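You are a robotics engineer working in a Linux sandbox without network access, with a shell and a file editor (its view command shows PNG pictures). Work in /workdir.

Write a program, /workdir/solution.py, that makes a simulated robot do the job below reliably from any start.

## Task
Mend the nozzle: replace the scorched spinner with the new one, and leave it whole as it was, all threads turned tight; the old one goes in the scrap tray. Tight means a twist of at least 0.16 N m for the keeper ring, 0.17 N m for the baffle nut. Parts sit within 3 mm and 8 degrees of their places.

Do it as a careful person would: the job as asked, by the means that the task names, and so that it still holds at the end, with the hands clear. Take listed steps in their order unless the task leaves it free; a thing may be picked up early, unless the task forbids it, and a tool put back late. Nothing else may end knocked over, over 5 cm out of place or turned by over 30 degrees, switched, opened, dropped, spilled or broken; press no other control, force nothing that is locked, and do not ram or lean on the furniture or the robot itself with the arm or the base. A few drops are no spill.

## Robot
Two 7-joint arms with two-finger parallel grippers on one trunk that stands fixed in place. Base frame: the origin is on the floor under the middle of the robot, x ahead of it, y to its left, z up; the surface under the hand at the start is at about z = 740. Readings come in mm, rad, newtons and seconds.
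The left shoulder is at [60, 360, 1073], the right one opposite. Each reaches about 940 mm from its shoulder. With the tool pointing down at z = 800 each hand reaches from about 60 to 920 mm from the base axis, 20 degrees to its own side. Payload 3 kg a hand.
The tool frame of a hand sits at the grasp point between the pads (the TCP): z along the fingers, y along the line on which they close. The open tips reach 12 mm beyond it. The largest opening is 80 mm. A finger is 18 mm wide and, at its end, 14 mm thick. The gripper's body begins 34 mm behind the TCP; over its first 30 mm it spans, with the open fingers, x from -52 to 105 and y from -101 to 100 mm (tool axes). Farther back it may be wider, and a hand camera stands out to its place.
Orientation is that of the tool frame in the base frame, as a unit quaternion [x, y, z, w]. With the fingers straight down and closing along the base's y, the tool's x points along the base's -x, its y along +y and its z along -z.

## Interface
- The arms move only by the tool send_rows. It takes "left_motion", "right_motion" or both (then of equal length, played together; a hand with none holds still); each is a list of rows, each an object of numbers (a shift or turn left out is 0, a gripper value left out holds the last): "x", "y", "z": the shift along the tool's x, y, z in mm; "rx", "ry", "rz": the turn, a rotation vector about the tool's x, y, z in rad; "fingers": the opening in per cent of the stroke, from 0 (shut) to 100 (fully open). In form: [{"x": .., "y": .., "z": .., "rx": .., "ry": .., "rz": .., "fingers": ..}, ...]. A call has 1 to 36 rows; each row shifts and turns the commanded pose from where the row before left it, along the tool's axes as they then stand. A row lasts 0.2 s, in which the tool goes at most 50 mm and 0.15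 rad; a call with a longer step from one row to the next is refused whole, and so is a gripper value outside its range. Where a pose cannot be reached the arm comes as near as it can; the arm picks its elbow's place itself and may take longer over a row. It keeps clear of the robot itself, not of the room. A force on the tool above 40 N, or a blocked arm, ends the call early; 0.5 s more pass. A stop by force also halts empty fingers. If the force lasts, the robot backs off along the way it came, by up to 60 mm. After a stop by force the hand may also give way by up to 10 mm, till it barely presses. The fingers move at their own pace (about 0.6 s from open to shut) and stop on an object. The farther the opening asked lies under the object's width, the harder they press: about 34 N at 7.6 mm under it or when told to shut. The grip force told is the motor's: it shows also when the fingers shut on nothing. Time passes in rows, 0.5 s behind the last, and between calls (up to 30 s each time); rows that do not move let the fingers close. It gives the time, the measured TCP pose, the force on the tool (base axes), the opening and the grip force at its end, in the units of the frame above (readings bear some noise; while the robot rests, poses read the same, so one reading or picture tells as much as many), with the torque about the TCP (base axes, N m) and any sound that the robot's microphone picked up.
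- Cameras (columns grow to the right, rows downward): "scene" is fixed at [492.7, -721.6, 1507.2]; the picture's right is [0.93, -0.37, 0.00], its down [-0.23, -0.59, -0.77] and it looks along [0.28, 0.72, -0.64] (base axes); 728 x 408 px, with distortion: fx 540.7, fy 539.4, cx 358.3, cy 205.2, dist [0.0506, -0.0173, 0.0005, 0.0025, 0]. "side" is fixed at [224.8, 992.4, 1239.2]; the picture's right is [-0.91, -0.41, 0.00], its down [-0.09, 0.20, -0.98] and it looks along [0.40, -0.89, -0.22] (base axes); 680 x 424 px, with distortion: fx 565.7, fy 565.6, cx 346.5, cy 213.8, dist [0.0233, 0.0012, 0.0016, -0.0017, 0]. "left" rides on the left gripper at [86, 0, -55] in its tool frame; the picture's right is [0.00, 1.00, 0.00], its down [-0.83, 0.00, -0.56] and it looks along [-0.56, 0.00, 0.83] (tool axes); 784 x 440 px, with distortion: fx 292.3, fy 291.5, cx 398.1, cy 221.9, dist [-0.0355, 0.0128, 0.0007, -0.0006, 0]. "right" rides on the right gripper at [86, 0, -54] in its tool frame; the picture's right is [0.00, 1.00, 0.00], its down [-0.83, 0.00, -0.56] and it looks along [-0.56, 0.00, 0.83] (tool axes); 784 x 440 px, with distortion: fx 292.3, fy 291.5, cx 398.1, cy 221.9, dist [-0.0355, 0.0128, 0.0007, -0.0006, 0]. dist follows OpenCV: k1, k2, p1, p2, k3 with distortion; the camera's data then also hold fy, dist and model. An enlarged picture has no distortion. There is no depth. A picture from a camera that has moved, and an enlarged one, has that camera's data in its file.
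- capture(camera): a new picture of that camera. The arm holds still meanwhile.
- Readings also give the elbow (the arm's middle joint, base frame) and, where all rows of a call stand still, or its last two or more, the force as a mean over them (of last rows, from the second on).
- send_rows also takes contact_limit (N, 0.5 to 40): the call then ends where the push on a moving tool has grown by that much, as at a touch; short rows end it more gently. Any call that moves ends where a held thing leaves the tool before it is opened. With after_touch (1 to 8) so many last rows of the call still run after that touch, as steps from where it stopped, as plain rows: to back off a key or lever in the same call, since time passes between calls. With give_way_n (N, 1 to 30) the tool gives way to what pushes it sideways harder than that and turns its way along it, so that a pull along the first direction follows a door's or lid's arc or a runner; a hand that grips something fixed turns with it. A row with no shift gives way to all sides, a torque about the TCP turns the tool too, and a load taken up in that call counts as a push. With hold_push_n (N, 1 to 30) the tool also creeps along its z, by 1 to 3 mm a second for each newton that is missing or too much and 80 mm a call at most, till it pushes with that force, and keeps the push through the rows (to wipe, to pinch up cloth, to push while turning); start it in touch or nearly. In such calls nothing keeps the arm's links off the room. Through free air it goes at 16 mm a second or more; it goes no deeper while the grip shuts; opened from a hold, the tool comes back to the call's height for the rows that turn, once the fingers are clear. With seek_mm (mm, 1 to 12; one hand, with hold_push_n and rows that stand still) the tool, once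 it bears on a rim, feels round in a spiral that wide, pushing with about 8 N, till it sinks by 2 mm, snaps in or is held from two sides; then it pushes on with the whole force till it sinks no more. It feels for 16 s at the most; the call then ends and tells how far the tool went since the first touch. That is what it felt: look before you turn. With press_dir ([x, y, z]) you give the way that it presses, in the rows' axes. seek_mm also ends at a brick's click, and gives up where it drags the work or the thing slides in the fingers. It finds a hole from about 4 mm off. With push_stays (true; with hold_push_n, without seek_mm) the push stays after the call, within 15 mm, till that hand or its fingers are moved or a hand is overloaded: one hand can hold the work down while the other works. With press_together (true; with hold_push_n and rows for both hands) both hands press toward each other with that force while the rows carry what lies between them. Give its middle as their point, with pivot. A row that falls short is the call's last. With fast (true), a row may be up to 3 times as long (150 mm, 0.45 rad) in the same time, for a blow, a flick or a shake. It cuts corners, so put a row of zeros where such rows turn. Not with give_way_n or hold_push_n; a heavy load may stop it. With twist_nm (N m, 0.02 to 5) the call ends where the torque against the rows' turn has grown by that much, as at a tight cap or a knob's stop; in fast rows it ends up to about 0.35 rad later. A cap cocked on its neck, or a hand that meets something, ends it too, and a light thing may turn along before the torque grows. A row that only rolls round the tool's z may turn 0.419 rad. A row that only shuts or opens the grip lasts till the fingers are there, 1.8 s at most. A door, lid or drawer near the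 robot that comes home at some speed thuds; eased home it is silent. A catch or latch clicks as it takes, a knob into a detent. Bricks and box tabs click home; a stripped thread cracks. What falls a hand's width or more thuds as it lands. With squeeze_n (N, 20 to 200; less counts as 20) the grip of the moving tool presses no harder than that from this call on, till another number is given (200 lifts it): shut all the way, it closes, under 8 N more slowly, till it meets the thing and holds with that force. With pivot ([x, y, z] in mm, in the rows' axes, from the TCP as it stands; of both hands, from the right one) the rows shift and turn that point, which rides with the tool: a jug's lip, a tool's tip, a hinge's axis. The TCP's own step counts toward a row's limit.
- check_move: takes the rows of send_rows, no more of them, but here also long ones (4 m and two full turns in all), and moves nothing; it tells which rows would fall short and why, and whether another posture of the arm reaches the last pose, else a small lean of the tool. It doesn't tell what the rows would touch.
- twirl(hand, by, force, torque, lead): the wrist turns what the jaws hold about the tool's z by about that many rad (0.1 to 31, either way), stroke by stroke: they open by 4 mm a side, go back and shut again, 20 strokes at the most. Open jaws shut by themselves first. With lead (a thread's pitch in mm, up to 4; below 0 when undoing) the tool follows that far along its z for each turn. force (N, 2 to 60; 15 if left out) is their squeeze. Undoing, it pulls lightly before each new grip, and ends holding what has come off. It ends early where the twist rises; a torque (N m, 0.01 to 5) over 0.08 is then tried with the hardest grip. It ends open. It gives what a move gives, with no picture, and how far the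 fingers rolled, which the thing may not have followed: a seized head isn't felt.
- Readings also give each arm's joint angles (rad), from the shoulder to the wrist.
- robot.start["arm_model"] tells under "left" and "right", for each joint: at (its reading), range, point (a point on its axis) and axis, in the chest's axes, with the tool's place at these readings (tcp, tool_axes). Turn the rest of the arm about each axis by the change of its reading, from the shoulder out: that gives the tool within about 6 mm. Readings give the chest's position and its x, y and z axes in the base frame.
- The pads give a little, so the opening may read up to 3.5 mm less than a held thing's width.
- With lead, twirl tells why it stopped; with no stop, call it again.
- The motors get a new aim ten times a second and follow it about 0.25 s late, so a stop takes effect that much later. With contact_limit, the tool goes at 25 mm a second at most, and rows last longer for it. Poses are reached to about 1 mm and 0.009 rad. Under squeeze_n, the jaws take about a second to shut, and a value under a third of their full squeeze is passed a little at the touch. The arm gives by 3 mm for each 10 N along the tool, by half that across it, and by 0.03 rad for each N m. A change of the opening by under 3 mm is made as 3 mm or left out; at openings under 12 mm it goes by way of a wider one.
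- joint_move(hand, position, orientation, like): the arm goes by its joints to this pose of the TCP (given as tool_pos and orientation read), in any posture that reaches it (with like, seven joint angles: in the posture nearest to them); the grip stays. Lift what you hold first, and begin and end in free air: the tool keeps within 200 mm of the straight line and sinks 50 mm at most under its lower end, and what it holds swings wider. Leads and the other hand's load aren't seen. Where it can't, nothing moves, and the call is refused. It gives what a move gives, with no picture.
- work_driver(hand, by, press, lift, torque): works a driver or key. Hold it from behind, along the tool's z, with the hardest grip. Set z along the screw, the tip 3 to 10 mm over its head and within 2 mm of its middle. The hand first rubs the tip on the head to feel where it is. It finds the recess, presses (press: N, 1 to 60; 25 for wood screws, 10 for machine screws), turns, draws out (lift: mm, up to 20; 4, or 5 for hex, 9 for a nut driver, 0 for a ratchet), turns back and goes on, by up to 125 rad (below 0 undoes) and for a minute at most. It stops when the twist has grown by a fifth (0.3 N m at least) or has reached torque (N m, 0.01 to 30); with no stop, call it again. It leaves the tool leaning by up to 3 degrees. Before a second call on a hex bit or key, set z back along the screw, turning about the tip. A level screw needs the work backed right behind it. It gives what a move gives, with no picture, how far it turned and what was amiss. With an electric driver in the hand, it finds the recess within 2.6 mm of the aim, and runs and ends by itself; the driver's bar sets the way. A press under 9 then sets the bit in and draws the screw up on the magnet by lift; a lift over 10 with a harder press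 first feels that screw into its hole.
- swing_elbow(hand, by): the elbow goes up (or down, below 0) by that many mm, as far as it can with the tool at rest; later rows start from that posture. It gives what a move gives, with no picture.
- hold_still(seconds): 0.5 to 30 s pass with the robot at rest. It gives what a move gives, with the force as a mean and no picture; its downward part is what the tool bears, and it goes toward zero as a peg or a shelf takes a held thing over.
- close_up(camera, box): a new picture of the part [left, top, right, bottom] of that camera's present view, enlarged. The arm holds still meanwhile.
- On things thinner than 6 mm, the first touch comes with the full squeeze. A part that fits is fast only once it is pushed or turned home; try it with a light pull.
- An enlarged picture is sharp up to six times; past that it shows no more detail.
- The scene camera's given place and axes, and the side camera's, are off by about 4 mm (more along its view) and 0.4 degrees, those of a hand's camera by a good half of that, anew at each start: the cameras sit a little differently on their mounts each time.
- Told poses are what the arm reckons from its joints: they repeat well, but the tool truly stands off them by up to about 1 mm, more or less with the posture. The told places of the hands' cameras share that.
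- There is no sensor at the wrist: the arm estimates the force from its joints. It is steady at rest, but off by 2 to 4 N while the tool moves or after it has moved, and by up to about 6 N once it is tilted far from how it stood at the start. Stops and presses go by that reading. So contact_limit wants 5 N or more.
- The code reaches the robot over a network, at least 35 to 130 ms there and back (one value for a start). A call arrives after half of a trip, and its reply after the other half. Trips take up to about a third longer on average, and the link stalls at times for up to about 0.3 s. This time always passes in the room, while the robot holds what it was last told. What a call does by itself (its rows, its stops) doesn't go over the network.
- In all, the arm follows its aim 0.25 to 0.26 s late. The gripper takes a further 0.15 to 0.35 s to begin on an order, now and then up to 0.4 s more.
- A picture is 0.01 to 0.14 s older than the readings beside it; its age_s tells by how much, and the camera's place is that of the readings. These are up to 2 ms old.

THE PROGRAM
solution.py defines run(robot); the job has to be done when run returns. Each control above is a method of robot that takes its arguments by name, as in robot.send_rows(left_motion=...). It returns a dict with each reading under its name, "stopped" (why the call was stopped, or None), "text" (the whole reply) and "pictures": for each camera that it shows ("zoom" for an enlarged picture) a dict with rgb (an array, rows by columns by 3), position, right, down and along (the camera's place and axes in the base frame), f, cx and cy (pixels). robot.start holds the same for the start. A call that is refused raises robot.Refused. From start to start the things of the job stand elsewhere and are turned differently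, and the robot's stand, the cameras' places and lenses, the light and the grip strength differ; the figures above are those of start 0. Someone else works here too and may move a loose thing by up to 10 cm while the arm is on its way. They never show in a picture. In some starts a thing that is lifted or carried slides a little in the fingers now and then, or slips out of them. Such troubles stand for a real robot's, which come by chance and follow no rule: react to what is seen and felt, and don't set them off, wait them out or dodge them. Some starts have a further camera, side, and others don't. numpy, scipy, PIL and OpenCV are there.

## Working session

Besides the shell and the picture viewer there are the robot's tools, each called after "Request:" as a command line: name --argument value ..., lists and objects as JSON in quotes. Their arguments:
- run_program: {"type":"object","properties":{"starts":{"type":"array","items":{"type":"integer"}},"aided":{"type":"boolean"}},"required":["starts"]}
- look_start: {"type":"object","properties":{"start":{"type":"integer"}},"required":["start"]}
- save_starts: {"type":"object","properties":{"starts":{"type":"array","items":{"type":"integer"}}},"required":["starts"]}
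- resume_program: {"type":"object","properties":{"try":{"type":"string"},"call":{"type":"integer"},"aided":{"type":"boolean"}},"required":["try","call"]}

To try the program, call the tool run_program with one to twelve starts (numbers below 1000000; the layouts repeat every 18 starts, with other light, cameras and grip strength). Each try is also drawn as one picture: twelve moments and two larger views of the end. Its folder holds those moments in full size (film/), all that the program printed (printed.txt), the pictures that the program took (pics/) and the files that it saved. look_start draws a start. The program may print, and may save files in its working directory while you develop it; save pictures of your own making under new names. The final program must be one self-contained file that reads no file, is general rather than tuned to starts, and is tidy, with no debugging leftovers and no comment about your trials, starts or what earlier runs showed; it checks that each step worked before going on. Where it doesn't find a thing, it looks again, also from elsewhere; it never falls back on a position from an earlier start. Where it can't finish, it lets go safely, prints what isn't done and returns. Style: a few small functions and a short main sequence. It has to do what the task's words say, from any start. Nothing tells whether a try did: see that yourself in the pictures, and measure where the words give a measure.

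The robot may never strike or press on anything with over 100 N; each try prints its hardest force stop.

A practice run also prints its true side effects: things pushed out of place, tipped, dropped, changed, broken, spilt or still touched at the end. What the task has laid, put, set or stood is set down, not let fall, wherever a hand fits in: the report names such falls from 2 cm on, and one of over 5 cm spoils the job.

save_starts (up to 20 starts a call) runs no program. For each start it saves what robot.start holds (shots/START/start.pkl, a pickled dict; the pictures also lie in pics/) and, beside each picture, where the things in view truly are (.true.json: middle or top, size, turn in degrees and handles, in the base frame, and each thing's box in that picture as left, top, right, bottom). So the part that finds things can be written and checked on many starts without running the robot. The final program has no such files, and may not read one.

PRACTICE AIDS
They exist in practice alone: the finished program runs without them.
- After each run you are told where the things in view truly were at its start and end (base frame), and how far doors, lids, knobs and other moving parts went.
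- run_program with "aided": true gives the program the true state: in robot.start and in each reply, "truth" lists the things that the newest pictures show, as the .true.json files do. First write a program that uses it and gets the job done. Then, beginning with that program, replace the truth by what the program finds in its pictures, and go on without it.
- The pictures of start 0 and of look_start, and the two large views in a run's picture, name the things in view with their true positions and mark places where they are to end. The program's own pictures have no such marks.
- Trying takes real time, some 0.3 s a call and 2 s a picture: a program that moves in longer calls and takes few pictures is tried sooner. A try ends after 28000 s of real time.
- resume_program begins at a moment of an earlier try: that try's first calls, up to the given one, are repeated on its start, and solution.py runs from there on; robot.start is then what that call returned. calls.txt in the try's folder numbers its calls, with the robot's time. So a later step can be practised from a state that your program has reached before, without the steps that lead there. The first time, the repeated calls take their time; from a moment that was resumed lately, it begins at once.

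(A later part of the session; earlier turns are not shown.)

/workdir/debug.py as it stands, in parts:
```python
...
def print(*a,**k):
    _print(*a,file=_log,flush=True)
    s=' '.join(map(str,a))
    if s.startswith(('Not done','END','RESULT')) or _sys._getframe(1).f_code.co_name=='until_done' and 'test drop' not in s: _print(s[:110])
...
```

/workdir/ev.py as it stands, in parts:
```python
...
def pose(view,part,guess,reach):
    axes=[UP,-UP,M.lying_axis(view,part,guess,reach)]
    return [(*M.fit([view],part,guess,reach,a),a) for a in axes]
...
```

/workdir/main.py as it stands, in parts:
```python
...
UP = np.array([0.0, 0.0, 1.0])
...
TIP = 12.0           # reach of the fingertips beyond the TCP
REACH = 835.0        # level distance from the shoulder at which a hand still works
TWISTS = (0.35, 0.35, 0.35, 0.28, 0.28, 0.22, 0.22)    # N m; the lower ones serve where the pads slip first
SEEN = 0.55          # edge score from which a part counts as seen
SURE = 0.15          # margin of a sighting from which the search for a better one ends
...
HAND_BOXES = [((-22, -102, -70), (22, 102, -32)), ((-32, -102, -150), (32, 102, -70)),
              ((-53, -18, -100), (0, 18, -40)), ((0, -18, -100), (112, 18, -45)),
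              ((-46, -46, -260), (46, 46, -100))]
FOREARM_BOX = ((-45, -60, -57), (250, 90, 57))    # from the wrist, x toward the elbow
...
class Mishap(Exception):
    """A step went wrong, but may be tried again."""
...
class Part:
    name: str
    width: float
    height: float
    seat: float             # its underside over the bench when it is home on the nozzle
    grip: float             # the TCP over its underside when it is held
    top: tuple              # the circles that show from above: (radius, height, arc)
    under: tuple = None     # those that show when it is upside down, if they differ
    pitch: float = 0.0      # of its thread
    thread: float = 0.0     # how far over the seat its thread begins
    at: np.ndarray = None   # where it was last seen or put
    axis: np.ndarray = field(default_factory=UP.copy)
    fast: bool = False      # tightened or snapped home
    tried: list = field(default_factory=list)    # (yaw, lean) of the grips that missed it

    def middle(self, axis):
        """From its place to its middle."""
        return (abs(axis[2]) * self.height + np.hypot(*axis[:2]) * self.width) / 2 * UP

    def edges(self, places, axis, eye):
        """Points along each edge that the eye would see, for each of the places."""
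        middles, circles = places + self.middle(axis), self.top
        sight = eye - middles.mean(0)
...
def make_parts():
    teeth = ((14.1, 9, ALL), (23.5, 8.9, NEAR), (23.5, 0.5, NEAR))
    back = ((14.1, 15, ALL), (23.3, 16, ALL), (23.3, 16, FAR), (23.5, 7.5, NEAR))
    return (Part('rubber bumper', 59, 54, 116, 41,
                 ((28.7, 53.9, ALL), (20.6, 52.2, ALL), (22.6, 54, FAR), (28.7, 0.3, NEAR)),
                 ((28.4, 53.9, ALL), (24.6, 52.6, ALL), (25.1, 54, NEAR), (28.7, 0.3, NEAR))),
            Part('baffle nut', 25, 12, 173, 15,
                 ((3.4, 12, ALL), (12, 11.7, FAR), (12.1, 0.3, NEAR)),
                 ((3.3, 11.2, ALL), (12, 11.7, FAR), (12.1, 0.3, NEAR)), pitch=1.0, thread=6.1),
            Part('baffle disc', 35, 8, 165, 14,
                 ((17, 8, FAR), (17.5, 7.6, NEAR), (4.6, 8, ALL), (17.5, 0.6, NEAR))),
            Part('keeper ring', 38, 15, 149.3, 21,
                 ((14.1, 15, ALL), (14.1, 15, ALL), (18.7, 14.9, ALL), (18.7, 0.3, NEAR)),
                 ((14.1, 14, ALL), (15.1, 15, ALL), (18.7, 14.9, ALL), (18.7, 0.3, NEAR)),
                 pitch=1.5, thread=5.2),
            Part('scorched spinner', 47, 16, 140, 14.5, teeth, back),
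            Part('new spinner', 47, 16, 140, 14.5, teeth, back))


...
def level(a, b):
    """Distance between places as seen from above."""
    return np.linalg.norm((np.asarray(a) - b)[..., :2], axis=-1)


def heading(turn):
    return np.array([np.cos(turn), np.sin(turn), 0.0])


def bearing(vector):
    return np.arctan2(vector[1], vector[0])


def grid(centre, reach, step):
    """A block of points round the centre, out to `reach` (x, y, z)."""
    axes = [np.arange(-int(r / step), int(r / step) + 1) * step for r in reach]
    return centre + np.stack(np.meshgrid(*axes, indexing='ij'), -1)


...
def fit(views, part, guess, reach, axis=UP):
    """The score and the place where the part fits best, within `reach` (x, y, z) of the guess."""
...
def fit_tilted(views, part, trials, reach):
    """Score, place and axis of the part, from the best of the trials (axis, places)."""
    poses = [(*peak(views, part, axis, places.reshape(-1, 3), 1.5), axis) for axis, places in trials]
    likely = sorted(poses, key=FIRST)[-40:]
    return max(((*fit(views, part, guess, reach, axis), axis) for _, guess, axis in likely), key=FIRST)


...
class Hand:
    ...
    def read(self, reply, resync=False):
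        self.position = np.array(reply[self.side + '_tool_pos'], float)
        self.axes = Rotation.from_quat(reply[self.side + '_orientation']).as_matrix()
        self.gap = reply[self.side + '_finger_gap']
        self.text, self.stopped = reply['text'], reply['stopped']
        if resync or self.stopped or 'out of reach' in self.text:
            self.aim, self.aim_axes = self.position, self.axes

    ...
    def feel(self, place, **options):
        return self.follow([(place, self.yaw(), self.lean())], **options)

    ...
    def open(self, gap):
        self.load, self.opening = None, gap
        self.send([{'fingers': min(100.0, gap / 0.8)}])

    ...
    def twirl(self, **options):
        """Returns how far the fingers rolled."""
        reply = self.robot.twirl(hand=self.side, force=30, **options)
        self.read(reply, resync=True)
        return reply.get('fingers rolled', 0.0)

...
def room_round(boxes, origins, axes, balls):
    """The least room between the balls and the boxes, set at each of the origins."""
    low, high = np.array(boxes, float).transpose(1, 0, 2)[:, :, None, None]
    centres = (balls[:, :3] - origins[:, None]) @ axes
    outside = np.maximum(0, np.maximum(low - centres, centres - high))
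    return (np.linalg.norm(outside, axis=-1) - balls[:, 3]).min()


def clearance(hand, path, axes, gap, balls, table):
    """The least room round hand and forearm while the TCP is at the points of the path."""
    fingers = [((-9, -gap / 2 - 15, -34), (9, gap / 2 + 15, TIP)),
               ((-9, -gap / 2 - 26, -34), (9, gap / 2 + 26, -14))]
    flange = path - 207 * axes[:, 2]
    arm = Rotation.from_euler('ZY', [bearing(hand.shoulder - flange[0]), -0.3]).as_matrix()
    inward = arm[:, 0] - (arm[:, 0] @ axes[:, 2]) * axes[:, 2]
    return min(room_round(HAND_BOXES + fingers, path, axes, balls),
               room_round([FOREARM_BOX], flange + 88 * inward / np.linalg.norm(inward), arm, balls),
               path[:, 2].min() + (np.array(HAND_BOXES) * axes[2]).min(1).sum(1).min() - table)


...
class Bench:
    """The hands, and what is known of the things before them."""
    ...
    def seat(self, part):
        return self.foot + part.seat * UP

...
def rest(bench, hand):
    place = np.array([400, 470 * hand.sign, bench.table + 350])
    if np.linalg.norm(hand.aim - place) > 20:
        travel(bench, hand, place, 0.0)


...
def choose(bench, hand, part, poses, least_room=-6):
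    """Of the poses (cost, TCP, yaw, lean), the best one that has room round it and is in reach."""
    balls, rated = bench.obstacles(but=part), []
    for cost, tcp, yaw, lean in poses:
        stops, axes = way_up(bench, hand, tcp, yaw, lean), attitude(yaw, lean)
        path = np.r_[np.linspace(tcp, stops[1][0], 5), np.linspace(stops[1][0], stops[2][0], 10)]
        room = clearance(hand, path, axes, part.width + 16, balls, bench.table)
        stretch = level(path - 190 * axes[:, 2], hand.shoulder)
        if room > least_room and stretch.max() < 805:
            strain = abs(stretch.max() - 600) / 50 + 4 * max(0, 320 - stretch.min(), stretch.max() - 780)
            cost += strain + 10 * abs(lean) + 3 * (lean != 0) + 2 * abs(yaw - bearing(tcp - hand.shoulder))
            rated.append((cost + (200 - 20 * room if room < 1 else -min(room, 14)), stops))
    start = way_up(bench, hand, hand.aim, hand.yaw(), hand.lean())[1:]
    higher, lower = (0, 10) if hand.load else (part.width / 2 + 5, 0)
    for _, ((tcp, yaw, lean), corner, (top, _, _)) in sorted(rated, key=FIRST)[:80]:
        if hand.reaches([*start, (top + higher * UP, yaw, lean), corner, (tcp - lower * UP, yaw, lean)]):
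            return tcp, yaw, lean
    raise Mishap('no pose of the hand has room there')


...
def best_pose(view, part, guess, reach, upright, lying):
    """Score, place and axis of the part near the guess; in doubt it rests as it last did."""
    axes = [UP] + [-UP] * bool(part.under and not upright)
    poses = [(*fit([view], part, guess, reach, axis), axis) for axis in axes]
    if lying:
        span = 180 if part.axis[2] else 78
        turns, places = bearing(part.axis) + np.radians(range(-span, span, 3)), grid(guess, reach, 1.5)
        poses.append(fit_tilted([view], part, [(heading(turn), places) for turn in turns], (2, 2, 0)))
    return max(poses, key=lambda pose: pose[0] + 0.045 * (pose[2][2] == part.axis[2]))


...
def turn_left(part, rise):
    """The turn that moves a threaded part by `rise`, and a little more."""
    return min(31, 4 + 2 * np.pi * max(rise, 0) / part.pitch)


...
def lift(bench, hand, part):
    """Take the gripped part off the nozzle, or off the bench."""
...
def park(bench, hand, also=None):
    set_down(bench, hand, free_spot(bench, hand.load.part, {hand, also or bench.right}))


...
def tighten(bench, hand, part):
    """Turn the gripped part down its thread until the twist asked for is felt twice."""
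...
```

```bash
cd /workdir && sed -n 720,1050p main.py
```

```text
    for _ in range(3):
        if part.at is not None and not bench.cocked(part):
            hand = pick_hand(bench, part, first)
            if inspect(bench, hand, part):
                return hand
        last, sighting = part.at, search(bench, part, bench.table)
        if sighting[0] <= SURE:
            sighting = max(sighting, look_round(bench, part), key=FIRST)
        _, part.at, part.axis = sighting
        if part.at is not None and (bench.cocked(part) or last is not None and level(last, part.at) < 5):
            return pick_hand(bench, part, first)
    raise Mishap('it is nowhere to be seen')


def see_nozzle(bench, hand):
    """Where the hand's camera takes the bumper to sit."""
    bumper = bench.bumper
    guess = search(bench, bumper, bench.table + bumper.seat)[1]
    if guess is None:
        raise Mishap('the nozzle is nowhere to be seen')
    views, top = [], HEAD_TOP - bumper.seat
    for over in (60, 22):
        travel(bench, hand, guess + (top + over) * UP, 0.0)
        views.append(hand.close_up(hand.look(), bumper, guess, 10))
    bore = bench.nut.top[0][0], top, ALL
    score, place = fit(views, replace(bumper, top=(*bumper.top, bore)), guess, (9, 9, 6))
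    if score < SEEN - 0.1:
        raise Mishap('the head of the nozzle is not clear to see')
    return place


def feel_nozzle(bench, hand, top):
    """Touch the nut from above and pinch it both ways, for the nozzle's height and axis."""
    nut, views = bench.nut, []
    hand.open(0)
    if not hand.feel(top, step=1.5, contact_limit=6):
        raise Mishap('the top of the nozzle was not felt')
    top[2] = hand.position[2] - TIP
    for yaw, across in ((np.pi / 2, 0), (0.0, 1)):
        hand.move(top + 60 * UP, yaw)
        hand.open(nut.width + 20)
        views.append(hand.look())
        hand.move(top + (nut.grip - nut.height) * UP, step=5, contact_limit=10)
        hand.close(nut.width)
        top[across] = hand.position[across]
        hand.open(nut.width + 20)
        hand.move(hand.aim + 25 * UP)
    bench.foot = top - HEAD_TOP * UP
    bench.table, bench.handle = bench.foot[2], handle_direction(views, bench.foot)


# ---------------------------------------------------------------- handling

def grasp(bench, hand, part):
    """Close the fingers on a part that has just been found."""
    tcp, yaw, lean = plan_grip(bench, hand, part)
    axes, wall = attitude(yaw, lean), by_wall(bench, part, lean)
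    axis, width = part.axis @ axes, WALL if wall else part.width
    part.tried.append((yaw, lean))
    hand.open(width + 15)
    travel(bench, hand, tcp - 55 * axes[:, 2], yaw, lean)
    if hand.follow([(tcp, yaw, lean)], step=4, contact_limit=8) and np.linalg.norm(hand.position - tcp) > 6:
        raise Mishap('the fingers met something')
    if abs(axis[1]) > 0.5:
        axis, width = np.array([0, np.sign(axis[1]), 0]), part.height
    hand.close(width, give=width / 2 if part is bench.bumper else 3.5)
    middle = (part.at + part.middle(part.axis) - hand.position) @ axes
    middle[1] = -(part.width - WALL) / 2 - 0.8 if wall else 0
    hand.load, part.tried = Load(part, width, middle, axis), []


def turn_left(part, rise):
    """The turn that moves a threaded part by `rise`, and a little more."""
    return min(31, 4 + 2 * np.pi * max(rise, 0) / part.pitch)


def unscrew(bench, hand, part):
    """Turn the gripped part up its thread until it follows a light pull."""
    free = bench.seat(part) + (part.grip + part.thread) * UP
    rise, load, hand.load = free[2] - part.at[2] - part.grip, hand.load, None
    for _ in range(8):
        rise += hand.twirl(by=-turn_left(part, rise), lead=-part.pitch) * part.pitch / (2 * np.pi)
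        if 'come off' not in hand.text:
            hand.open(part.width + 12)
            hand.move(free - max(rise, 0) * UP, lean=0.0, step=5, contact_limit=10)
            if rise > 0.3:
                continue
            hand.close(part.width)
            if hand.feel(hand.aim + 9 * UP, step=1, contact_limit=12):
                hand.open(part.width + 12)
                hand.move(free, lean=0.0, step=5, contact_limit=10)
                continue
        hand.load = load
        return
    raise Mishap('it does not come off its thread')


def lift(bench, hand, part):
    """Take the gripped part off the nozzle, or off the bench."""
    if bench.on_nozzle(part):
        if part.pitch and not bench.cocked(part):
            unscrew(bench, hand, part)
        part.fast = False
        if hand.feel(np.array([*hand.aim[:2], clear_height(bench, hand)]), step=5, contact_limit=30):
            hand.open(part.width + 12)
            raise Mishap('it does not come off')
    else:
        hand.move(hand.aim - 20 * hand.aim_axes[:, 2], step=10)


def free_spot(bench, part, hands):
    """A bare place near the nozzle, with room for the hands that will work there."""
    points = bench_map(bench.table)
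    room = 2 * cv2.distanceTransform(np.pad(np.uint8(bench.bare), 1), cv2.DIST_L2, 3)[1:-1, 1:-1]
    lacks = [90 - room, 190 - level(points, bench.foot), (points[..., 0] - bench.foot[0]) / 4]
    for other in bench.parts:
        if other is not part and other.at is not None:
            lacks.append((135 if bench.bumper in (part, other) else 95) - level(points, other.at))
    for hand in hands:
        lacks.append(np.abs(level(points, hand.shoulder) - 540) - 160)
    if bench.tray:
        lacks.append(160 - level(points, bench.tray[0]))
    cost = level(points, bench.foot) + 30 * np.maximum(np.max(lacks, 0), 0)
    return points.reshape(-1, 3)[cost.argmin()]


def set_down(bench, hand, spot):
    """Lower the held part till it rests on the spot, and let go."""
    tcp, yaw, lean = plan_release(bench, hand, spot)
    axes, load = attitude(yaw, lean), hand.load
    travel(bench, hand, tcp - 16 * axes[:, 2], yaw, lean)
    if not hand.feel(tcp - 10 * UP, step=2, contact_limit=6):
        raise Mishap('the bench was not felt')
    axis = axes @ load.axis
    load.part.at = np.array([*(hand.position + axes @ load.middle)[:2], spot[2]])
    load.part.axis = UP if axis[2] > 0.6 else heading(bearing(axis))
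    hand.open(load.width + 12)
    hand.move(hand.aim - 30 * axes[:, 2], step=10)


def park(bench, hand, also=None):
    set_down(bench, hand, free_spot(bench, hand.load.part, {hand, also or bench.right}))


def slide(hand, part, guess):
    """How far the held part has slid down in the fingers from where it should be."""
    score, place = fit([hand.close_up(hand.look(), part, guess, 6)], part, guess, (1, 1, 6))
    if score < SEEN - 0.2:
        raise Mishap('it does not sit well in the fingers')
    return guess[2] - place[2] if score > SEEN and guess[2] - place[2] > 1.5 else 0


def insert(bench, hand, part):
    """Lower the held part over the nozzle's axis as far as it goes, and let go."""
    offset = attitude(0.0) @ hand.load.middle - part.middle(UP)
    travel(bench, hand, bench.foot + (HEAD_TOP + 20) * UP - offset, 0.0)
    if part is bench.bumper:    # the finger inside it stops just over the nut
        end = lowest = bench.foot + (HEAD_TOP + TIP + 2) * UP - offset * (1, 1, 0)
    else:
        offset[2] -= slide(hand, part, hand.position + offset)
        end = bench.seat(part) + part.thread * UP - offset
        lowest = end - 3 * UP
    hand.move(bench.foot + (HEAD_TOP + 8) * UP - offset, step=5)
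    hand.feel(lowest, step=2, contact_limit=6)
    if hand.position[2] > end[2] + 1.8:
        hand.send([{}] * 3, resync=True, hold_push_n=8, seek_mm=5)
    if hand.position[2] > end[2] + 4:
        hand.move(hand.aim + 10 * UP, step=5)
        raise Mishap('it does not go over the stem')
    part.at, part.fast = bench.seat(part), False
    hand.open(hand.gap + 12)


def tighten(bench, hand, part):
    """Turn the gripped part down its thread until the twist asked for is felt twice."""
    home = bench.seat(part) + part.grip * UP
    rise, firm, idle, hand.load = part.at[2] - bench.seat(part)[2], 0, 0, None
    while firm < 2:
        if idle == len(TWISTS):
            raise Mishap('it does not turn tight')
        rolled = hand.twirl(by=turn_left(part, rise), lead=part.pitch, torque=TWISTS[idle])
        if 'torque asked for' in hand.text:
            firm += 1
        elif rise <= 0 or rolled < 1:
            idle += 1
        rise -= rolled * part.pitch / (2 * np.pi)
        hand.move(home + max(rise, 0) * UP, lean=0.0, step=5, contact_limit=10)
    part.fast = True


def press_home(bench, hand, part):
    """Push the gripped bumper down until it snaps onto its seat."""
    firm = hand.feel(hand.aim - 16 * UP, step=1, contact_limit=24)
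    part.fast = firm or 'snap' in hand.text
    hand.open(80)


def empty_hands(bench):
    """After a mishap: set down what is still held, and lift the hands clear."""
    for hand in (bench.right, bench.left):
        if hand.load and hand.load.part.fast:
            hand.open(hand.load.width + 12)
        elif hand.load:
            park(bench, hand)
        if hand.aim[2] < clear_height(bench, hand):
            hand.open(hand.opening)
            rise_clear(bench, hand)


# ---------------------------------------------------------------- the job

def find_nozzle(bench):
    """See and feel the nozzle, and set the hand's camera right by the difference."""
    hand = bench.right
    seen = see_nozzle(bench, hand)
    feel_nozzle(bench, hand, seen + (HEAD_TOP - bench.bumper.seat) * UP)
    hand.camera_shift, hand.camera_doubt = (bench.seat(bench.bumper) - seen) @ attitude(0.0), 0
    for part in bench.parts[:-1]:
        part.at, part.fast = bench.seat(part), True
    return True


def take_stock(bench, part):
    """Picture the bench as it stands, and find the part on it."""
    bench.before = list(survey(bench))
    bench.leaflet = leaflet_balls(bench)
    _, part.at, part.axis = search(bench, part, bench.table)
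    if part.at is None:
        raise Mishap('it is nowhere to be seen')
    return True


def take_off(bench, part):
    """Done once the part is seen on the bench."""
    hand = find(bench, part)
    if not bench.on_nozzle(part):
        return True
    grasp(bench, hand, part)
    lift(bench, hand, part)
    park(bench, hand)


def scrap(bench, part):
    """Done once the part is seen flat in the tray. It is righted, and changes hands, on the bench."""
    if not bench.tray and not any(bench.tray for _ in survey(bench)):
        raise Mishap('the tray is nowhere to be seen')
    bringer = nearest_hand(bench, bench.tray[0])
    near = part.at is not None and level(part.at, bringer.shoulder) < 780
    hand = find(bench, part, bringer if near else None)
    if abs(part.axis[2]) == 1:
        part.axis = UP    # either face may lie up in the tray
        if level(part.at, bench.tray[0]) < 50:
            return True
    grasp(bench, hand, part)
    lift(bench, hand, part)
    if hand is not bringer or hand.load.axis[2] > -0.9:
        return park(bench, hand, also=bringer)
    toward = bearing(bench.tray[0] - hand.shoulder)
    lookout = bench.tray[0] - 90 * heading(toward)
    travel(bench, hand, np.array([*lookout[:2], clear_height(bench, hand)]), toward)
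    if not note_tray(bench, hand.look()):
        bench.tray = None
        raise Mishap('the tray is not where it was')
    set_down(bench, hand, bench.tray[0])


def put_on(bench, part):
    """Done once the part is seen on its seat, and was turned tight or pressed home if it needs that."""
    hand = find(bench, part)
    if not bench.on_nozzle(part) or bench.cocked(part):
        grasp(bench, hand, part)
        lift(bench, hand, part)
        ready = hand is bench.right and hand.load.axis[2] < -0.999
        return insert(bench, hand, part) if ready else park(bench, hand)
    rise = part.at[2] - bench.seat(part)[2]
    if rise < 2.3 and (part.fast or not (part.pitch or part is bench.bumper)):
        return True
    grasp(bench, hand, part)
    if part is bench.bumper and rise < 5:
        press_home(bench, hand, part)
    elif part.pitch and not part.fast:
        tighten(bench, hand, part)
    else:
        lift(bench, hand, part)
        park(bench, hand)


def withdraw(bench):
    empty_hands(bench)
    for hand in (bench.right, bench.left):
        rest(bench, hand)
    return True


def until_done(bench, words, step, *parts):
    """Repeat a step until it finds nothing left to do, tidying up after each mishap."""
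    mishaps, untidy = 0, False
    for _ in range(24):
        try:
            if untidy:
                empty_hands(bench)
            untidy = False
            if mishaps >= 9:
                break
            if step(bench, *parts):
                return True
        except (Mishap, bench.robot.Refused) as mishap:
            print(f'{words}: {mishap}')
            mishaps, untidy = mishaps + 1, True
    return False


def run(robot):
    bench = Bench(robot)
    head = [bench.bumper, bench.nut, bench.disc, bench.keeper]
    steps = [('find the nozzle', find_nozzle),
             ('find the new spinner', take_stock, bench.new),
             *((f'take off the {part.name}', take_off, part) for part in head),
             ('scrap the scorched spinner', scrap, bench.old),
             *((f'put on the {part.name}', put_on, part) for part in [bench.new, *reversed(head)])]
    while steps and until_done(bench, *steps[0]):
        steps.pop(0)
    until_done(bench, 'withdraw the hands', withdraw)
    for words, *_ in steps:
        print('Not done:', words)
```

```bash
cd /workdir && ls runs | tail -30; cat debug.py; cat h12.py; cat h11.py; cat ov.py
```

```text
051_start407
051_start408
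051_start409
051_start410
051_start411
052_start412
052_start413
052_start414
052_start415
052_start416
052_start417
052_start418
052_start419
052_start420
052_start421
052_start422
052_start423
053_start422
053_start500
053_start501
053_start502
053_start503
053_start504
053_start505
053_start506
053_start507
053_start508
053_start509
053_start510
054_start504


# ======================= development logging only =======================
import pickle as _pk, sys as _sys, time as _time
np.set_printoptions(suppress=True, precision=2, linewidth=200)
_log=open('log.txt','w'); _print=print
def print(*a,**k):
    _print(*a,file=_log,flush=True)
    s=' '.join(map(str,a))
    if s.startswith(('Not done','END','RESULT')) or _sys._getframe(1).f_code.co_name=='until_done' and 'test drop' not in s: _print(s[:110])
class _Spy:
    def __init__(s, r): s._r=r; s.start=r.start; s.Refused=r.Refused; s.truth={}; s.n=0; s.t=0; s.last=r.start
    def __getattr__(s, name):
        def call(**k):
            rep=getattr(s._r,name)(**k); s.n+=1
            T=rep.get('truth'); T=T.get('things') if isinstance(T,dict) else T
            if T is not None and name in('capture','close_up'): s.truth={t['name']:t for t in T}
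            if name=='check_move':
                if 'short' in rep['text']: print('      check:',rep['text'][:130])
                return rep
            s.t=rep.get('time',s.t); s.last=rep
            if name in('capture','close_up'): return rep
            h=k.get('hand') or ('left' if 'left_motion' in k else 'right')
            R=Rotation.from_quat(rep[h+'_orientation']).as_matrix()
            x=' / '.join(l for l in rep['text'].split('\n') if not l.startswith(('left_','right_','chest','time','right joints','left joints')))
            x=x.replace("the force on the tool changed by as much as was asked; the commanded pose now lies on the row's line, as far along as the tool got",'touch')
            o={a:(len(b) if 'motion' in a else b) for a,b in k.items() if a!='hand'}
            print('    #%d %.0fs %s'%(s.n,s.t,name[:5]),*['%s=%s'%(a[:5],b) for a,b in o.items()],rep[h+'_tool_pos'],'yaw %.2f lean %.2f'%(np.arctan2(-R[0,1],R[1,1]),np.arcsin(R[2,0])),'F',rep[h+'_ft_force'],'gap',rep[h+'_finger_gap'],('>> '+x) if x else '')
            return rep
        return call
_fit=fit; _N=[0]; _ctx=[None,None]
def fit(views,part,guess,reach,axis=UP):
    score,place=_fit(views,part,guess,reach,axis); who=_sys._getframe(1).f_code.co_name
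    if True:
        k=1
        while who in('<listcomp>','best_pose','fit_tilted'): k+=1; who=_sys._getframe(k).f_code.co_name
    name=part.name; t=_spy.truth.get({'new spinner':'spinner'}.get(name,name))
    new=not _ctx[0] is views[-1]; _ctx[0]=views[-1]; _N[0]+=new
    tr=None if t is None else np.array(t['centre'])-part.middle(axis)
    if new: print('  FIT%d'%_N[0],who,name,place,'score %.2f'%score,'d_guess',place-guess,'' if t is None else 'err %s tilt %s yaw %s'%(place-tr,t['tilt'],t['yaw']))
    elif score>0.4: print('      alt',axis,place,'score %.2f'%score,'' if t is None else 'err %s'%(place-tr))
    if SAVE and new: _pk.dump(dict(views=[(v.camera,v.eye) for v in views],guess=guess,reach=reach,place=place,score=score,name=name,who=who,truth=t),open('fit%03d.pkl'%_N[0],'wb'))
    return score,place
def _trace(f):
    def g(bench,*a,**k):
        print('%s%s'%('' if f.__name__ in('take_off','scrap','put_on','find_nozzle','take_stock') else ' ',f.__name__),*[x.name for x in a if isinstance(x,Part)],'#%d'%_spy.n)
        r=f(bench,*a,**k)
        if f.__name__=='find_nozzle': print(' NOZZLE',bench.foot,'handle',np.degrees(bench.handle),'shift',bench.right.camera_shift,'tray',bench.tray)
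        if f.__name__=='choose': print('  plan',r)
        return r
    g.__name__=f.__name__; return g
for _n in 'take_stock take_off scrap put_on find_nozzle search look_round grasp lift park insert tighten press_home empty_hands choose'.split(): globals()[_n]=_trace(globals()[_n])
_is=is_scorched
def is_scorched(view,table,part,place,axis):
    ring=replace(part, top=((22, 7, ALL),), under=((22, 12, ALL),)); c=np.median(tint(view,table,next(ring.edges(place[None], axis, view.eye)))[0], 0); print('  COLOUR',part.name,c,'brown %.2f'%(c[0]-c[2]-c[1]))
    return _is(view,table,part,place,axis)
_run=run; SAVE=True
def run(robot):
    global _spy
    _spy=_Spy(robot); t0=_time.time(); _run(_spy); print('END sim %.0f s, real %.0f s, cpu %.0f'%(_spy.t,_time.time()-t0,_time.process_time()))


def flip(bench, part):
    hand = find(bench, part); part.axis = -UP
    grasp(bench, hand, part); lift(bench, hand, part); park(bench, hand)
    hand = find(bench, part)
    if part.axis[2] == 0:
        grasp(bench, hand, part); lift(bench, hand, part); park(bench, hand)
    return True

def probe(bench, part):
    at = part.at.copy()
    for belief in (UP, -UP):
        print('PROBE', part.name, belief[2])
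        part.at, part.axis = at.copy(), belief
        inspect(bench, use(bench, bench.right), part)
        at = part.at.copy()
    print('PROBE', part.name, 0)
    part.axis = UP; search(bench, part, bench.table); part.axis = UP
    print('PROBED')
    return True

def run(robot):
    bench = Bench(robot)
    head = [bench.bumper, bench.nut, bench.disc, bench.keeper]
    assert until_done(bench, 'nozzle', find_nozzle) and until_done(bench, 'stock', take_stock, bench.new)
    for part in head: assert until_done(bench, 'off', take_off, part)
    for part in (bench.keeper, bench.nut, bench.new, bench.bumper):
        until_done(bench, 'probe', probe, part)
        until_done(bench, 'flip', flip, part)
        until_done(bench, 'probe', probe, part)
    until_done(bench, 'withdraw', withdraw)


def run(robot):
    bench = Bench(robot); A = lambda *v: np.array(v, float)
    bench.foot = A(*FOOT); bench.table = FOOT[2]; bench.handle = np.radians(HANDLE); bench.right.camera_shift = A(*SHIFT)
    for part in bench.parts: part.at, part.fast = bench.seat(part), True
    for name, xy in PLACES.items(): getattr(bench, name).at, getattr(bench, name).fast = A(*xy, bench.table), False
    for hand in (bench.left, bench.right): rise_clear(bench, hand)
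    bench.before = list(survey(bench)); bench.leaflet = leaflet_balls(bench)
    case(bench)
    until_done(bench, 'withdraw', withdraw)
import glob,pickle,numpy as np,sys
from PIL import Image, ImageDraw
from main import *
P={p.name:p for p in make_parts()}
def view(d):
    cam,eye=d['views'][-1]; return View(cam,eye-np.asarray(cam['position']))
def tile(v,part,pl,ax,label,S=380):
    c=v.project(pl+part.middle(ax)); R=int((part.width*.85)*v.camera['f']/np.linalg.norm(pl-v.eye)); c=c.astype(int)
    im=Image.fromarray(v.camera['rgb']).crop((c[0]-R,c[1]-R,c[0]+R,c[1]+R)).resize((S,S),Image.LANCZOS); d=ImageDraw.Draw(im)
    for pts in part.edges(pl[None],ax,v.eye):
        for u in (v.project(pts)[0]-c+R+.5)*S/2/R: d.ellipse((*(u-1.3),*(u+1.3)),fill=(255,0,0) if part.name!='rubber bumper' else (0,255,0))
    d.text((3,3),label,fill=(255,255,0)); return im
def sheet(tiles,out,cols=4):
    S=tiles[0].width; M=Image.new('RGB',(S*cols,S*((len(tiles)+cols-1)//cols)))
    for i,t in enumerate(tiles): M.paste(t,((i%cols)*S,(i//cols)*S))
    M.save(out)
def cases(pat,name,lo,hi):
    for f in sorted(glob.glob(pat)):
        d=pickle.load(open(f,'rb')); t=d['truth']
        if d['name']==name and t and lo<=t['tilt']<=hi and d['who'] in('inspect','search') and level(np.array(t['centre']),d['guess'])<20 and t['centre'][2]<800: yield f,d
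if __name__=='__main__':
    part=P['new spinner']; T=[]
    for f,d in cases('runs/053_*/fit*.pkl','new spinner',80,100):
        v=view(d); part.axis=UP
        s,pl,ax=best_pose(v,part,d['guess'],(14,14,0),False,True)
        e=pl[:2]-d['truth']['centre'][:2]
        print(f[9:],d['who'],'%.2f'%s,ax.round(2),e.round(1),d['truth']['yaw'])
        T.append(tile(v,part,pl,ax,'%s %s %.2f'%(f[9:],d['who'],s)))
    sheet(T[::max(1,len(T)//12)][:12],'ov.png')
```

```bash
cd /workdir && sed -n 185,215p runs/053_start504/calls.txt | cut -c1-260; echo; tail -30 runs/053_start509/printed.txt | cut -c1-220; ls runs/053_start509
```

```text
185 558.8 s send_rows
186 560.2 s send_rows
187 566.6 s send_rows
188 570.0 s send_rows
189 571.8 s send_rows
190 572.8 s send_rows
191 573.2 s check_move
192 575.9 s send_rows
193 580.9 s send_rows
194 588.8 s send_rows
195 590.8 s send_rows
196 593.2 s send_rows
197 594.1 s send_rows
198 595.5 s send_rows
199 596.0 s check_move
200 598.6 s send_rows
201 599.6 s send_rows
202 600.4 s send_rows
203 600.8 s check_move
204 600.9 s check_move
205 601.0 s check_move
206 601.1 s check_move
207 601.1 s check_move
208 601.2 s check_move
209 601.3 s check_move
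210 601.4 s check_move
211 601.5 s check_move
212 601.6 s check_move
213 601.7 s check_move
214 601.8 s check_move
215 601.8 s check_move

probe: no pose of the hand has room there
probe: no pose of the hand has room there
probe: no pose of the hand has room there
probe: no pose of the hand has room there
probe: no pose of the hand has room there
flip: the arm does not reach there
flip: the arm does not reach there
flip: the fingers closed to 15.0 mm, not on the part
flip: the bench was not felt
flip: the bench was not felt
flip: the bench was not felt
flip: the bench was not felt
flip: the bench was not felt
flip: the bench was not felt
flip: the bench was not felt
flip: the bench was not felt
flip: the bench was not felt
flip: the bench was not felt
flip: the bench was not felt
flip: the bench was not felt
flip: the bench was not felt
flip: the bench was not felt
flip: the bench was not felt
flip: the bench was not felt
flip: the bench was not felt
flip: the bench was not felt
flip: the bench was not felt
flip: the bench was not felt
flip: the bench was not felt
END sim 1358 s, real 878 s, cpu 90
calls.txt
film
film.png
fit001.pkl
fit002.pkl
fit003.pkl
fit004.pkl
fit005.pkl
fit006.pkl
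fit007.pkl
fit008.pkl
fit009.pkl
fit010.pkl
fit011.pkl
fit012.pkl
fit013.pkl
fit014.pkl
fit015.pkl
fit016.pkl
fit017.pkl
fit018.pkl
fit019.pkl
fit020.pkl
fit021.pkl
fit022.pkl
fit023.pkl
fit024.pkl
fit025.pkl
fit026.pkl
fit027.pkl
fit028.pkl
fit029.pkl
fit030.pkl
fit031.pkl
fit032.pkl
fit033.pkl
fit034.pkl
fit035.pkl
fit036.pkl
fit037.pkl
fit038.pkl
fit039.pkl
fit040.pkl
fit041.pkl
fit042.pkl
fit043.pkl
fit044.pkl
fit045.pkl
fit046.pkl
fit047.pkl
fit048.pkl
fit049.pkl
fit050.pkl
fit051.pkl
fit052.pkl
fit053.pkl
fit054.pkl
fit055.pkl
fit056.pkl
fit057.pkl
fit058.pkl
fit059.pkl
fit060.pkl
fit061.pkl
fit062.pkl
fit063.pkl
fit064.pkl
fit065.pkl
fit066.pkl
fit067.pkl
fit068.pkl
fit069.pkl
fit070.pkl
fit071.pkl
log.txt
pics
printed.txt
solution.py
```

```bash
cd /workdir && grep -n "#19[0-9] \|#20[0-3] \|#18[5-9] " runs/053_start504/log.txt | cut -c1-260; echo; grep -n "not felt" runs/053_start509/log.txt | head -2; n=$(grep -n "not felt" runs/053_start509/log.txt | head -1 | cut -d: -f1); sed -n "$((n-40)),$((n+24))p" runs/053_start509/log.txt | cut -c1-240; cat runs/054_start504/printed.txt | cut -c1-300
```

```text
233:    #185 559s send_ right=1 [569.9, -55.2, 952.2] yaw 2.25 lean -0.00 F [-1.1, 0.5, -0.3] gap 53.4 
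234:    #186 560s send_ right=4 [582.3, -75.8, 952.9] yaw 2.25 lean -0.45 F [-0.8, 0.5, 0.4] gap 53.4 
235:    #187 567s send_ right=29 conta=10 [582.4, -76.9, 816.0] yaw 2.25 lean -0.45 F [-1.5, -1.2, 0.6] gap 53.4 
236:    #188 570s send_ right=14 conta=8 [566.9, -58.8, 766.4] yaw 2.25 lean -0.45 F [-0.1, 0.7, 0.7] gap 53.4 
237:    #189 572s send_ right=1 squee=200 [566.9, -58.9, 766.3] yaw 2.25 lean -0.45 F [-0.2, 0.4, 0.7] gap 37.1 
239:    #190 573s send_ right=2 [572.4, -65.1, 784.1] yaw 2.25 lean -0.44 F [-0.5, -0.2, -1.7] gap 37.1 
243:    #192 576s send_ right=10 [582.6, -77.1, 966.8] yaw 2.25 lean -0.45 F [-0.2, -0.2, -1.8] gap 37.1 
244:    #193 581s send_ right=21 [613.6, -31.7, 966.6] yaw 0.60 lean 0.70 F [-0.6, 0.7, -1.2] gap 37.1 
245:    #194 589s send_ right=36 conta=10 [603.3, -38.2, 798.0] yaw 0.60 lean 0.70 F [1.0, 1.0, 0.0] gap 37.1 
246:    #195 591s send_ right=7 conta=10 [586.6, -49.4, 773.8] yaw 0.60 lean 0.70 F [1.0, 0.7, -1.5] gap 37.1 
247:    #196 593s send_ right=13 conta=6 [581.9, -53.2, 763.1] yaw 0.60 lean 0.70 F [0.3, 0.9, 0.8] gap 37.1 >> stopped in row 9 (right hand): touch
248:    #197 594s send_ right=1 [581.9, -53.2, 763.0] yaw 0.60 lean 0.70 F [0.5, 0.8, 0.6] gap 50.2 
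249:    #198 596s send_ right=4 [597.8, -42.1, 786.4] yaw 0.60 lean 0.70 F [-0.2, -0.2, -1.0] gap 50.2 
253:    #200 599s send_ right=9 [616.3, -29.1, 951.9] yaw 0.60 lean 0.70 F [1.6, -0.2, -0.3] gap 50.2 
254:    #201 600s send_ right=6 [616.9, -30.1, 952.3] yaw 0.60 lean 0.64 F [0.4, 1.0, 0.5] gap 50.2 >> right hand out of reach, approached as far as the arm can: row 1 (row 1: joint 4 at its end (1 is at the shoulder); short by 6.0 mm and 0.07 rad)
257:    #202 600s send_ right=1 [616.9, -30.1, 952.4] yaw 0.60 lean 0.64 F [0.4, 0.9, 0.4] gap 50.2 

880:flip: the bench was not felt
887:flip: the bench was not felt
  FIT50 search new spinner [ 430.65 -208.7   740.1 ] score 0.18 d_guess [ 2.65 13.3   0.  ] err [  1.65   7.3  -15.9 ] tilt 90 yaw -112.0
      alt [-0. -0. -1.] [ 424.4  -218.25  740.1 ] score 0.22 err [ -4.6   -2.25 -15.9 ]
      alt [-0.91  0.41  0.  ] [ 431.25 -213.6   740.1 ] score 0.49 err [ 2.25  2.4  -0.4 ]
      alt [-0.93  0.36  0.  ] [ 430.3  -215.75  740.1 ] score 0.59 err [ 1.3   0.25 -0.4 ]
  COLOUR new spinner [0.67 0.5  0.3 ] brown -0.13
    #670 938s send_ right=6 [519.6, 90.1, 1080.2] yaw 0.00 lean 0.15 F [-0.2, 1.1, -0.2] gap 80.0 
  FIT51 search new spinner [ 428.65 -226.6   740.1 ] score 0.20 d_guess [-3.35  1.4   0.  ] err [ -0.35 -10.6  -15.9 ] tilt 90 yaw -112.0
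      alt [-0. -0. -1.] [ 434.45 -214.6   740.1 ] score 0.16 err [  5.45   1.4  -15.9 ]
      alt [-0.93  0.36  0.  ] [ 431.05 -215.65  740.1 ] score 0.65 err [ 2.05  0.35 -0.4 ]
      alt [-0.91  0.41  0.  ] [ 430.35 -216.85  740.1 ] score 0.48 err [ 1.35 -0.85 -0.4 ]
      alt [-0.95  0.31  0.  ] [ 431.75 -215.75  740.1 ] score 0.44 err [ 2.75  0.25 -0.4 ]
  COLOUR new spinner [0.51 0.32 0.12] brown 0.07
 choose new spinner #672
  plan (array([ 427.73, -214.62,  770.8 ]), np.float64(-0.30000000000000093), -0.45)
 choose new spinner #673
  plan (array([ 427.73, -214.62,  770.8 ]), np.float64(-0.30000000000000093), -0.45)
    #676 942s send_ right=9 [430.8, -215.5, 951.5] yaw -0.30 lean -0.00 F [0.9, 1.0, 1.0] gap 80.0 
  FIT52 inspect new spinner [ 439.55 -217.5   740.1 ] score 0.25 d_guess [ 8.5  -1.85  0.  ] err [ 10.55  -1.5  -15.9 ] tilt 90 yaw -112.0
      alt [-0. -0. -1.] [ 436.85 -217.25  740.1 ] score 0.23 err [  7.85  -1.25 -15.9 ]
      alt [-0.95  0.31  0.  ] [ 429.95 -214.65  740.1 ] score 0.40 err [ 0.95  1.35 -0.4 ]
      alt [-0.91  0.41  0.  ] [ 429.15 -216.6   740.1 ] score 0.45 err [ 0.15 -0.6  -0.4 ]
      alt [-0.93  0.36  0.  ] [ 429.55 -215.5   740.1 ] score 0.50 err [ 0.55  0.5  -0.4 ]
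 grasp new spinner #678
 choose new spinner #678
  plan (array([ 426.42, -213.99,  756.82]), np.float64(-0.45000000000000084), -0.45)
    #680 945s send_ right=1 [430.7, -214.9, 951.6] yaw -0.30 lean -0.00 F [0.6, 1.0, 0.4] gap 62.0 
    #681 946s send_ right=5 [401.6, -201.9, 952.0] yaw -0.45 lean -0.45 F [1.6, -1.2, -0.6] gap 62.0 
    #682 953s send_ right=30 conta=10 [405.0, -203.4, 806.2] yaw -0.45 lean -0.45 F [0.6, 0.6, 0.2] gap 62.0 
    #683 956s send_ right=14 conta=8 [426.4, -213.6, 757.4] yaw -0.45 lean -0.45 F [1.2, -1.1, 0.7] gap 62.0 
    #684 958s send_ right=1 squee=200 [426.3, -213.6, 757.5] yaw -0.45 lean -0.45 F [1.1, -1.1, 0.6] gap 46.3 
 lift new spinner #684
    #685 959s send_ right=3 [418.7, -210.0, 775.4] yaw -0.45 lean -0.45 F [-0.7, 0.3, 0.8] gap 46.3 
 park #685
 choose new spinner #685
  plan (array([ 638.61, -418.6 ,  769.91]), np.float64(-1.5000000000000002), 0.95)
    #687 962s send_ right=11 [401.1, -201.0, 974.3] yaw -0.45 lean -0.45 F [0.7, -0.1, -0.5] gap 46.3 
    #688 967s send_ right=18 [643.3, -482.2, 975.3] yaw -1.50 lean 0.95 F [0.4, -2.3, 2.6] gap 46.2 
    #689 974s send_ right=36 conta=10 [641.5, -465.4, 805.3] yaw -1.50 lean 0.95 F [-0.4, -2.8, 1.9] gap 46.3 
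    #690 977s send_ right=9 conta=10 [639.4, -431.8, 781.0] yaw -1.50 lean 0.95 F [0.7, -2.3, 2.3] gap 46.3 
    #691 980s send_ right=13 conta=6 [638.8, -418.5, 760.9] yaw -1.50 lean 0.95 F [-1.3, -2.7, 3.1] gap 46.3 
flip: the bench was not felt
 empty_hands #691
 park #691
 choose new spinner #691
  plan (array([ 638.61, -418.6 ,  769.91]), np.float64(-1.5000000000000002), 0.95)
    #693 982s send_ right=2 [638.8, -431.8, 779.4] yaw -1.50 lean 0.95 F [-0.3, -1.0, 2.3] gap 46.3 
    #694 985s send_ right=12 conta=6 [638.0, -419.4, 760.0] yaw -1.50 lean 0.95 F [0.1, -1.4, 2.8] gap 46.3 
flip: the bench was not felt
 empty_hands #694
 park #694
 choose new spinner #694
  plan (array([ 638.61, -418.6 ,  769.91]), np.float64(-1.5000000000000002), 0.95)
    #696 989s send_ right=13 [643.6, -495.1, 973.2] yaw -1.50 lean 0.95 F [0.7, -1.6, 2.1] gap 46.3 
    #697 989s send_ right=1 [643.8, -481.7, 973.8] yaw -1.50 lean 0.95 F [-0.2, -2.0, 3.9] gap 46.3 
    #698 997s send_ right=36 conta=10 [641.8, -464.5, 804.8] yaw -1.50 lean 0.95 F [1.0, -1.5, 2.7] gap 46.3 
    #699 1000s send_ right=9 conta=10 [640.4, -430.6, 780.0] yaw -1.50 lean 0.95 F [-2.8, -2.6, 1.1] gap 46.3 
    #700 1003s send_ right=12 conta=6 [639.2, -418.5, 760.9] yaw -1.50 lean 0.95 F [0.9, -3.4, 3.0] gap 46.3 
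flip: the bench was not felt
 empty_hands #700
 park #700
 choose new spinner #700
  plan (array([ 638.61, -418.6 ,  769.91]), np.float64(-1.5000000000000002), 0.95)
    #702 1004s send_ right=2 [639.7, -431.4, 779.2] yaw -1.50 lean 0.95 F [-0.3, -1.9, 3.3] gap 46.3 
    #703 1007s send_ right=12 conta=6 [639.0, -418.7, 760.4] yaw -1.50 lean 0.95 F [0.0, -4.2, 1.3] gap 46.3 
flip: the bench was not felt
[616.8, -30.2, 952.5] [0.52, 1.386, 0.457, 0.096, -0.475, 2.311, -0.045] [322.9, -167.1, 1058.9] ort by 6.0 mm and 0.07 rad)
right joints allow a turn about the tool's z of: [2.094, -3.491]
chest position: [-0.1, -0.2, 1072.9]
chest axes: [[1.0, -0.0001, 0.0], [0.0001, 1.0, 0.0], [0.0, 0.0, 1.0]]
[0.03962, -0.38921, 0.07714, 2.14728, 0.02967, 1.38265, 0.10524]
```

```bash
cd /workdir && python - <<'EOF'
s=open('main.py').read()
def rep(a,b):
    global s
    assert s.count(a)==1,(s.count(a),a)
    s=s.replace(a,b)
# 1 keeper bias
rep("""    under: tuple = None     # those that show when it is upside down, if they differ
""","""    under: tuple = None     # those that show when it is upside down, if they differ
    faint: float = 0.0      # how much less those score than the ones of its top
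""")
rep("""                 pitch=1.5, thread=5.2),""","""                 faint=0.15, pitch=1.5, thread=5.2),""")
rep("""    axes = [UP] + [-UP] * bool(part.under and not upright)
    poses = [(*fit([view], part, guess, reach, axis), axis) for axis in axes]
    if lying:
        span = 180 if part.axis[2] else 78
        turns, places = bearing(part.axis) + np.radians(range(-span, span, 3)), grid(guess, reach, 1.5)
        poses.append(fit_tilted([view], part, [(heading(turn), places) for turn in turns], (2, 2, 0)))
    return max(poses, key=lambda pose: pose[0] + 0.045 * (pose[2][2] == part.axis[2]))
""","""    def merit(pose):
        return pose[0] + 0.045 * (pose[2][2] == part.axis[2])
    best = *fit([view], part, guess, reach), UP
    if part.under and not upright:
        flipped = *fit([view], part, guess, reach, -UP), -UP
        best = flipped if merit(flipped) + part.faint > merit(best) else best
    if lying:
        span = 180 if part.axis[2] else 78
        turns, places = bearing(part.axis) + np.radians(range(-span, span, 3)), grid(guess, reach, 1.5)
        on_rim = fit_tilted([view], part, [(heading(turn), places) for turn in turns], (2, 2, 0))
        best = max(best, on_rim, key=merit)
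    return best
""")
# 2 balks
rep("""    fast: bool = False      # tightened or snapped home
""","""    fast: bool = False      # tightened or snapped home
    turned: bool = False    # since it was last put on the nozzle
""")
rep("""    part.at, part.fast = bench.seat(part), False
    hand.open(hand.gap + 12)""","""    part.at, part.fast, part.turned = bench.seat(part), False, False
    hand.open(hand.gap + 12)""")
rep("""        if idle == len(TWISTS):
            raise Mishap('it does not turn tight')
        rolled = hand.twirl(by=turn_left(part, rise), lead=part.pitch, torque=TWISTS[idle])
""","""        if idle == len(TWISTS):
            raise Mishap('it does not turn tight')
        rolled = hand.twirl(by=turn_left(part, rise), lead=part.pitch, torque=TWISTS[idle])
        part.turned = True
""")
rep("""    elif part.pitch and not part.fast:
        tighten(bench, hand, part)
    else:
        lift(bench, hand, part)
        park(bench, hand)
""","""    elif part.pitch and (rise < 2.3 or not part.turned):
        tighten(bench, hand, part)
    else:
        lift(bench, hand, part)
        park(bench, hand)
""")
# 3 wrist distance
rep("""def clearance(hand, path, axes, gap, balls, table):
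    \"\"\"The least room round hand and forearm while the TCP is at the points of the path.\"\"\"
    fingers = [((-9, -gap / 2 - 15, -34), (9, gap / 2 + 15, TIP)),
               ((-9, -gap / 2 - 26, -34), (9, gap / 2 + 26, -14))]
    flange = path - 207 * axes[:, 2]
    arm = Rotation.from_euler('ZY', [bearing(hand.shoulder - flange[0]), -0.3]).as_matrix()
    inward = arm[:, 0] - (arm[:, 0] @ axes[:, 2]) * axes[:, 2]
    return min(room_round(HAND_BOXES + fingers, path, axes, balls),
               room_round([FOREARM_BOX], flange + 88 * inward / np.linalg.norm(inward), arm, balls),
""","""def forearm(hand, path, axes):
    \"\"\"The places of the wrist while the TCP is at the points of the path, and the forearm's axes.\"\"\"
    flange = path - 207 * axes[:, 2]
    arm = Rotation.from_euler('ZY', [bearing(hand.shoulder - flange[0]), -0.3]).as_matrix()
    inward = arm[:, 0] - (arm[:, 0] @ axes[:, 2]) * axes[:, 2]
    return flange + 88 * inward / np.linalg.norm(inward), arm


def clearance(hand, path, axes, gap, balls, table):
    \"\"\"The least room round hand and forearm while the TCP is at the points of the path.\"\"\"
    fingers = [((-9, -gap / 2 - 15, -34), (9, gap / 2 + 15, TIP)),
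               ((-9, -gap / 2 - 26, -34), (9, gap / 2 + 26, -14))]
    return min(room_round(HAND_BOXES + fingers, path, axes, balls),
               room_round([FOREARM_BOX], *forearm(hand, path, axes), balls),
""")
rep("""        stretch = level(path - 190 * axes[:, 2], hand.shoulder)
        if room > least_room and stretch.max() < 805:
            strain = abs(stretch.max() - 600) / 50 + 4 * max(0, 320 - stretch.min(), stretch.max() - 780)
""","""        stretch = np.linalg.norm(forearm(hand, path, axes)[0] - hand.shoulder, axis=1)
        if room > least_room and stretch.max() < ARM:
            strain = abs(stretch.max() - 520) / 50 + 4 * max(0, 235 - stretch.min(), stretch.max() - 695)
""")
rep("""REACH = 835.0        # level distance from the shoulder at which a hand still works
""","""REACH = 835.0        # level distance from the shoulder at which a hand still works
ARM = 716.0          # from shoulder to wrist, with the elbow all but straight
""")
# 4 feel deeper
rep("""    if not hand.feel(tcp - 10 * UP, step=2, contact_limit=6):""","""    if not hand.feel(tcp - 25 * UP, step=2, contact_limit=6):""")
open('main.py','w').write(s)
EOF
cat > h13.py <<'EOF'


def run(robot):
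    bench = Bench(robot); hand = bench.right
    q = list(robot.start['right_joint angles']); print('RESULT', q, hand.position)
    q[3] = 1.0
    rep = robot.joint_move(hand='right', position=list(hand.position), orientation=list(robot.start['right_orientation']), like=q)
    hand.read(rep, resync=True); print('RESULT', rep['right_joint angles'], hand.position); print(rep['text'])
    rest(bench, hand); print('RESULT', hand.position)
EOF
cat main.py h13.py debug.py > solution.py
```

```text
(no output)
```

Request:
resume_program --try "053_start504" --call 201 --aided true

```text
start 504: the program ran to its end; ended at 605 s after 2 calls; force stops 0; side effects: none; picture: runs/055_start504/film.png
truly, at the start (base frame, mm): spinner middle [686.0, -49.0, 748.0], turned -42.0 degrees; baffle disc middle [760.0, -190.0, 909.0], turned -20.0 degrees; keeper ring middle [760.0, -190.0, 897.0], turned -20.0 degrees; baffle nut middle [760.0, -190.0, 919.0], turned -20.0 degrees; rubber bumper middle [760.0, -190.0, 883.0], turned -20.0 degrees; scrap top [828.0, -35.0, 744.0], turned 116.0 degrees
truly, at the end (base frame, mm): spinner middle [686.0, -49.0, 748.0], turned -42.0 degrees; baffle disc middle [625.0, -325.0, 744.0], turned -28.0 degrees; keeper ring middle [574.0, -59.0, 748.0], turned -112.0 degrees; baffle nut middle [708.0, -372.0, 746.0], turned -179.0 degrees; rubber bumper middle [570.0, -195.0, 767.0], turned -3.0 degrees; scorched spinner middle [760.0, -190.0, 888.0], turned -20.0 degrees; scrap top [828.0, -35.0, 744.0], turned 116.0 degrees
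RESULT [0.52, 1.386, 0.457, 0.096, -0.475, 2.311, -0.045] [616.8 -30.2 952.5]
RESULT [0.258, 1.061, 0.641, 0.819, -0.475, 2.03, 0.134] [616.1 -30.  952.4]
RESULT [ 401.8 -471.3 1089. ]
END sim 605 s, real 1 s, cpu 1
```

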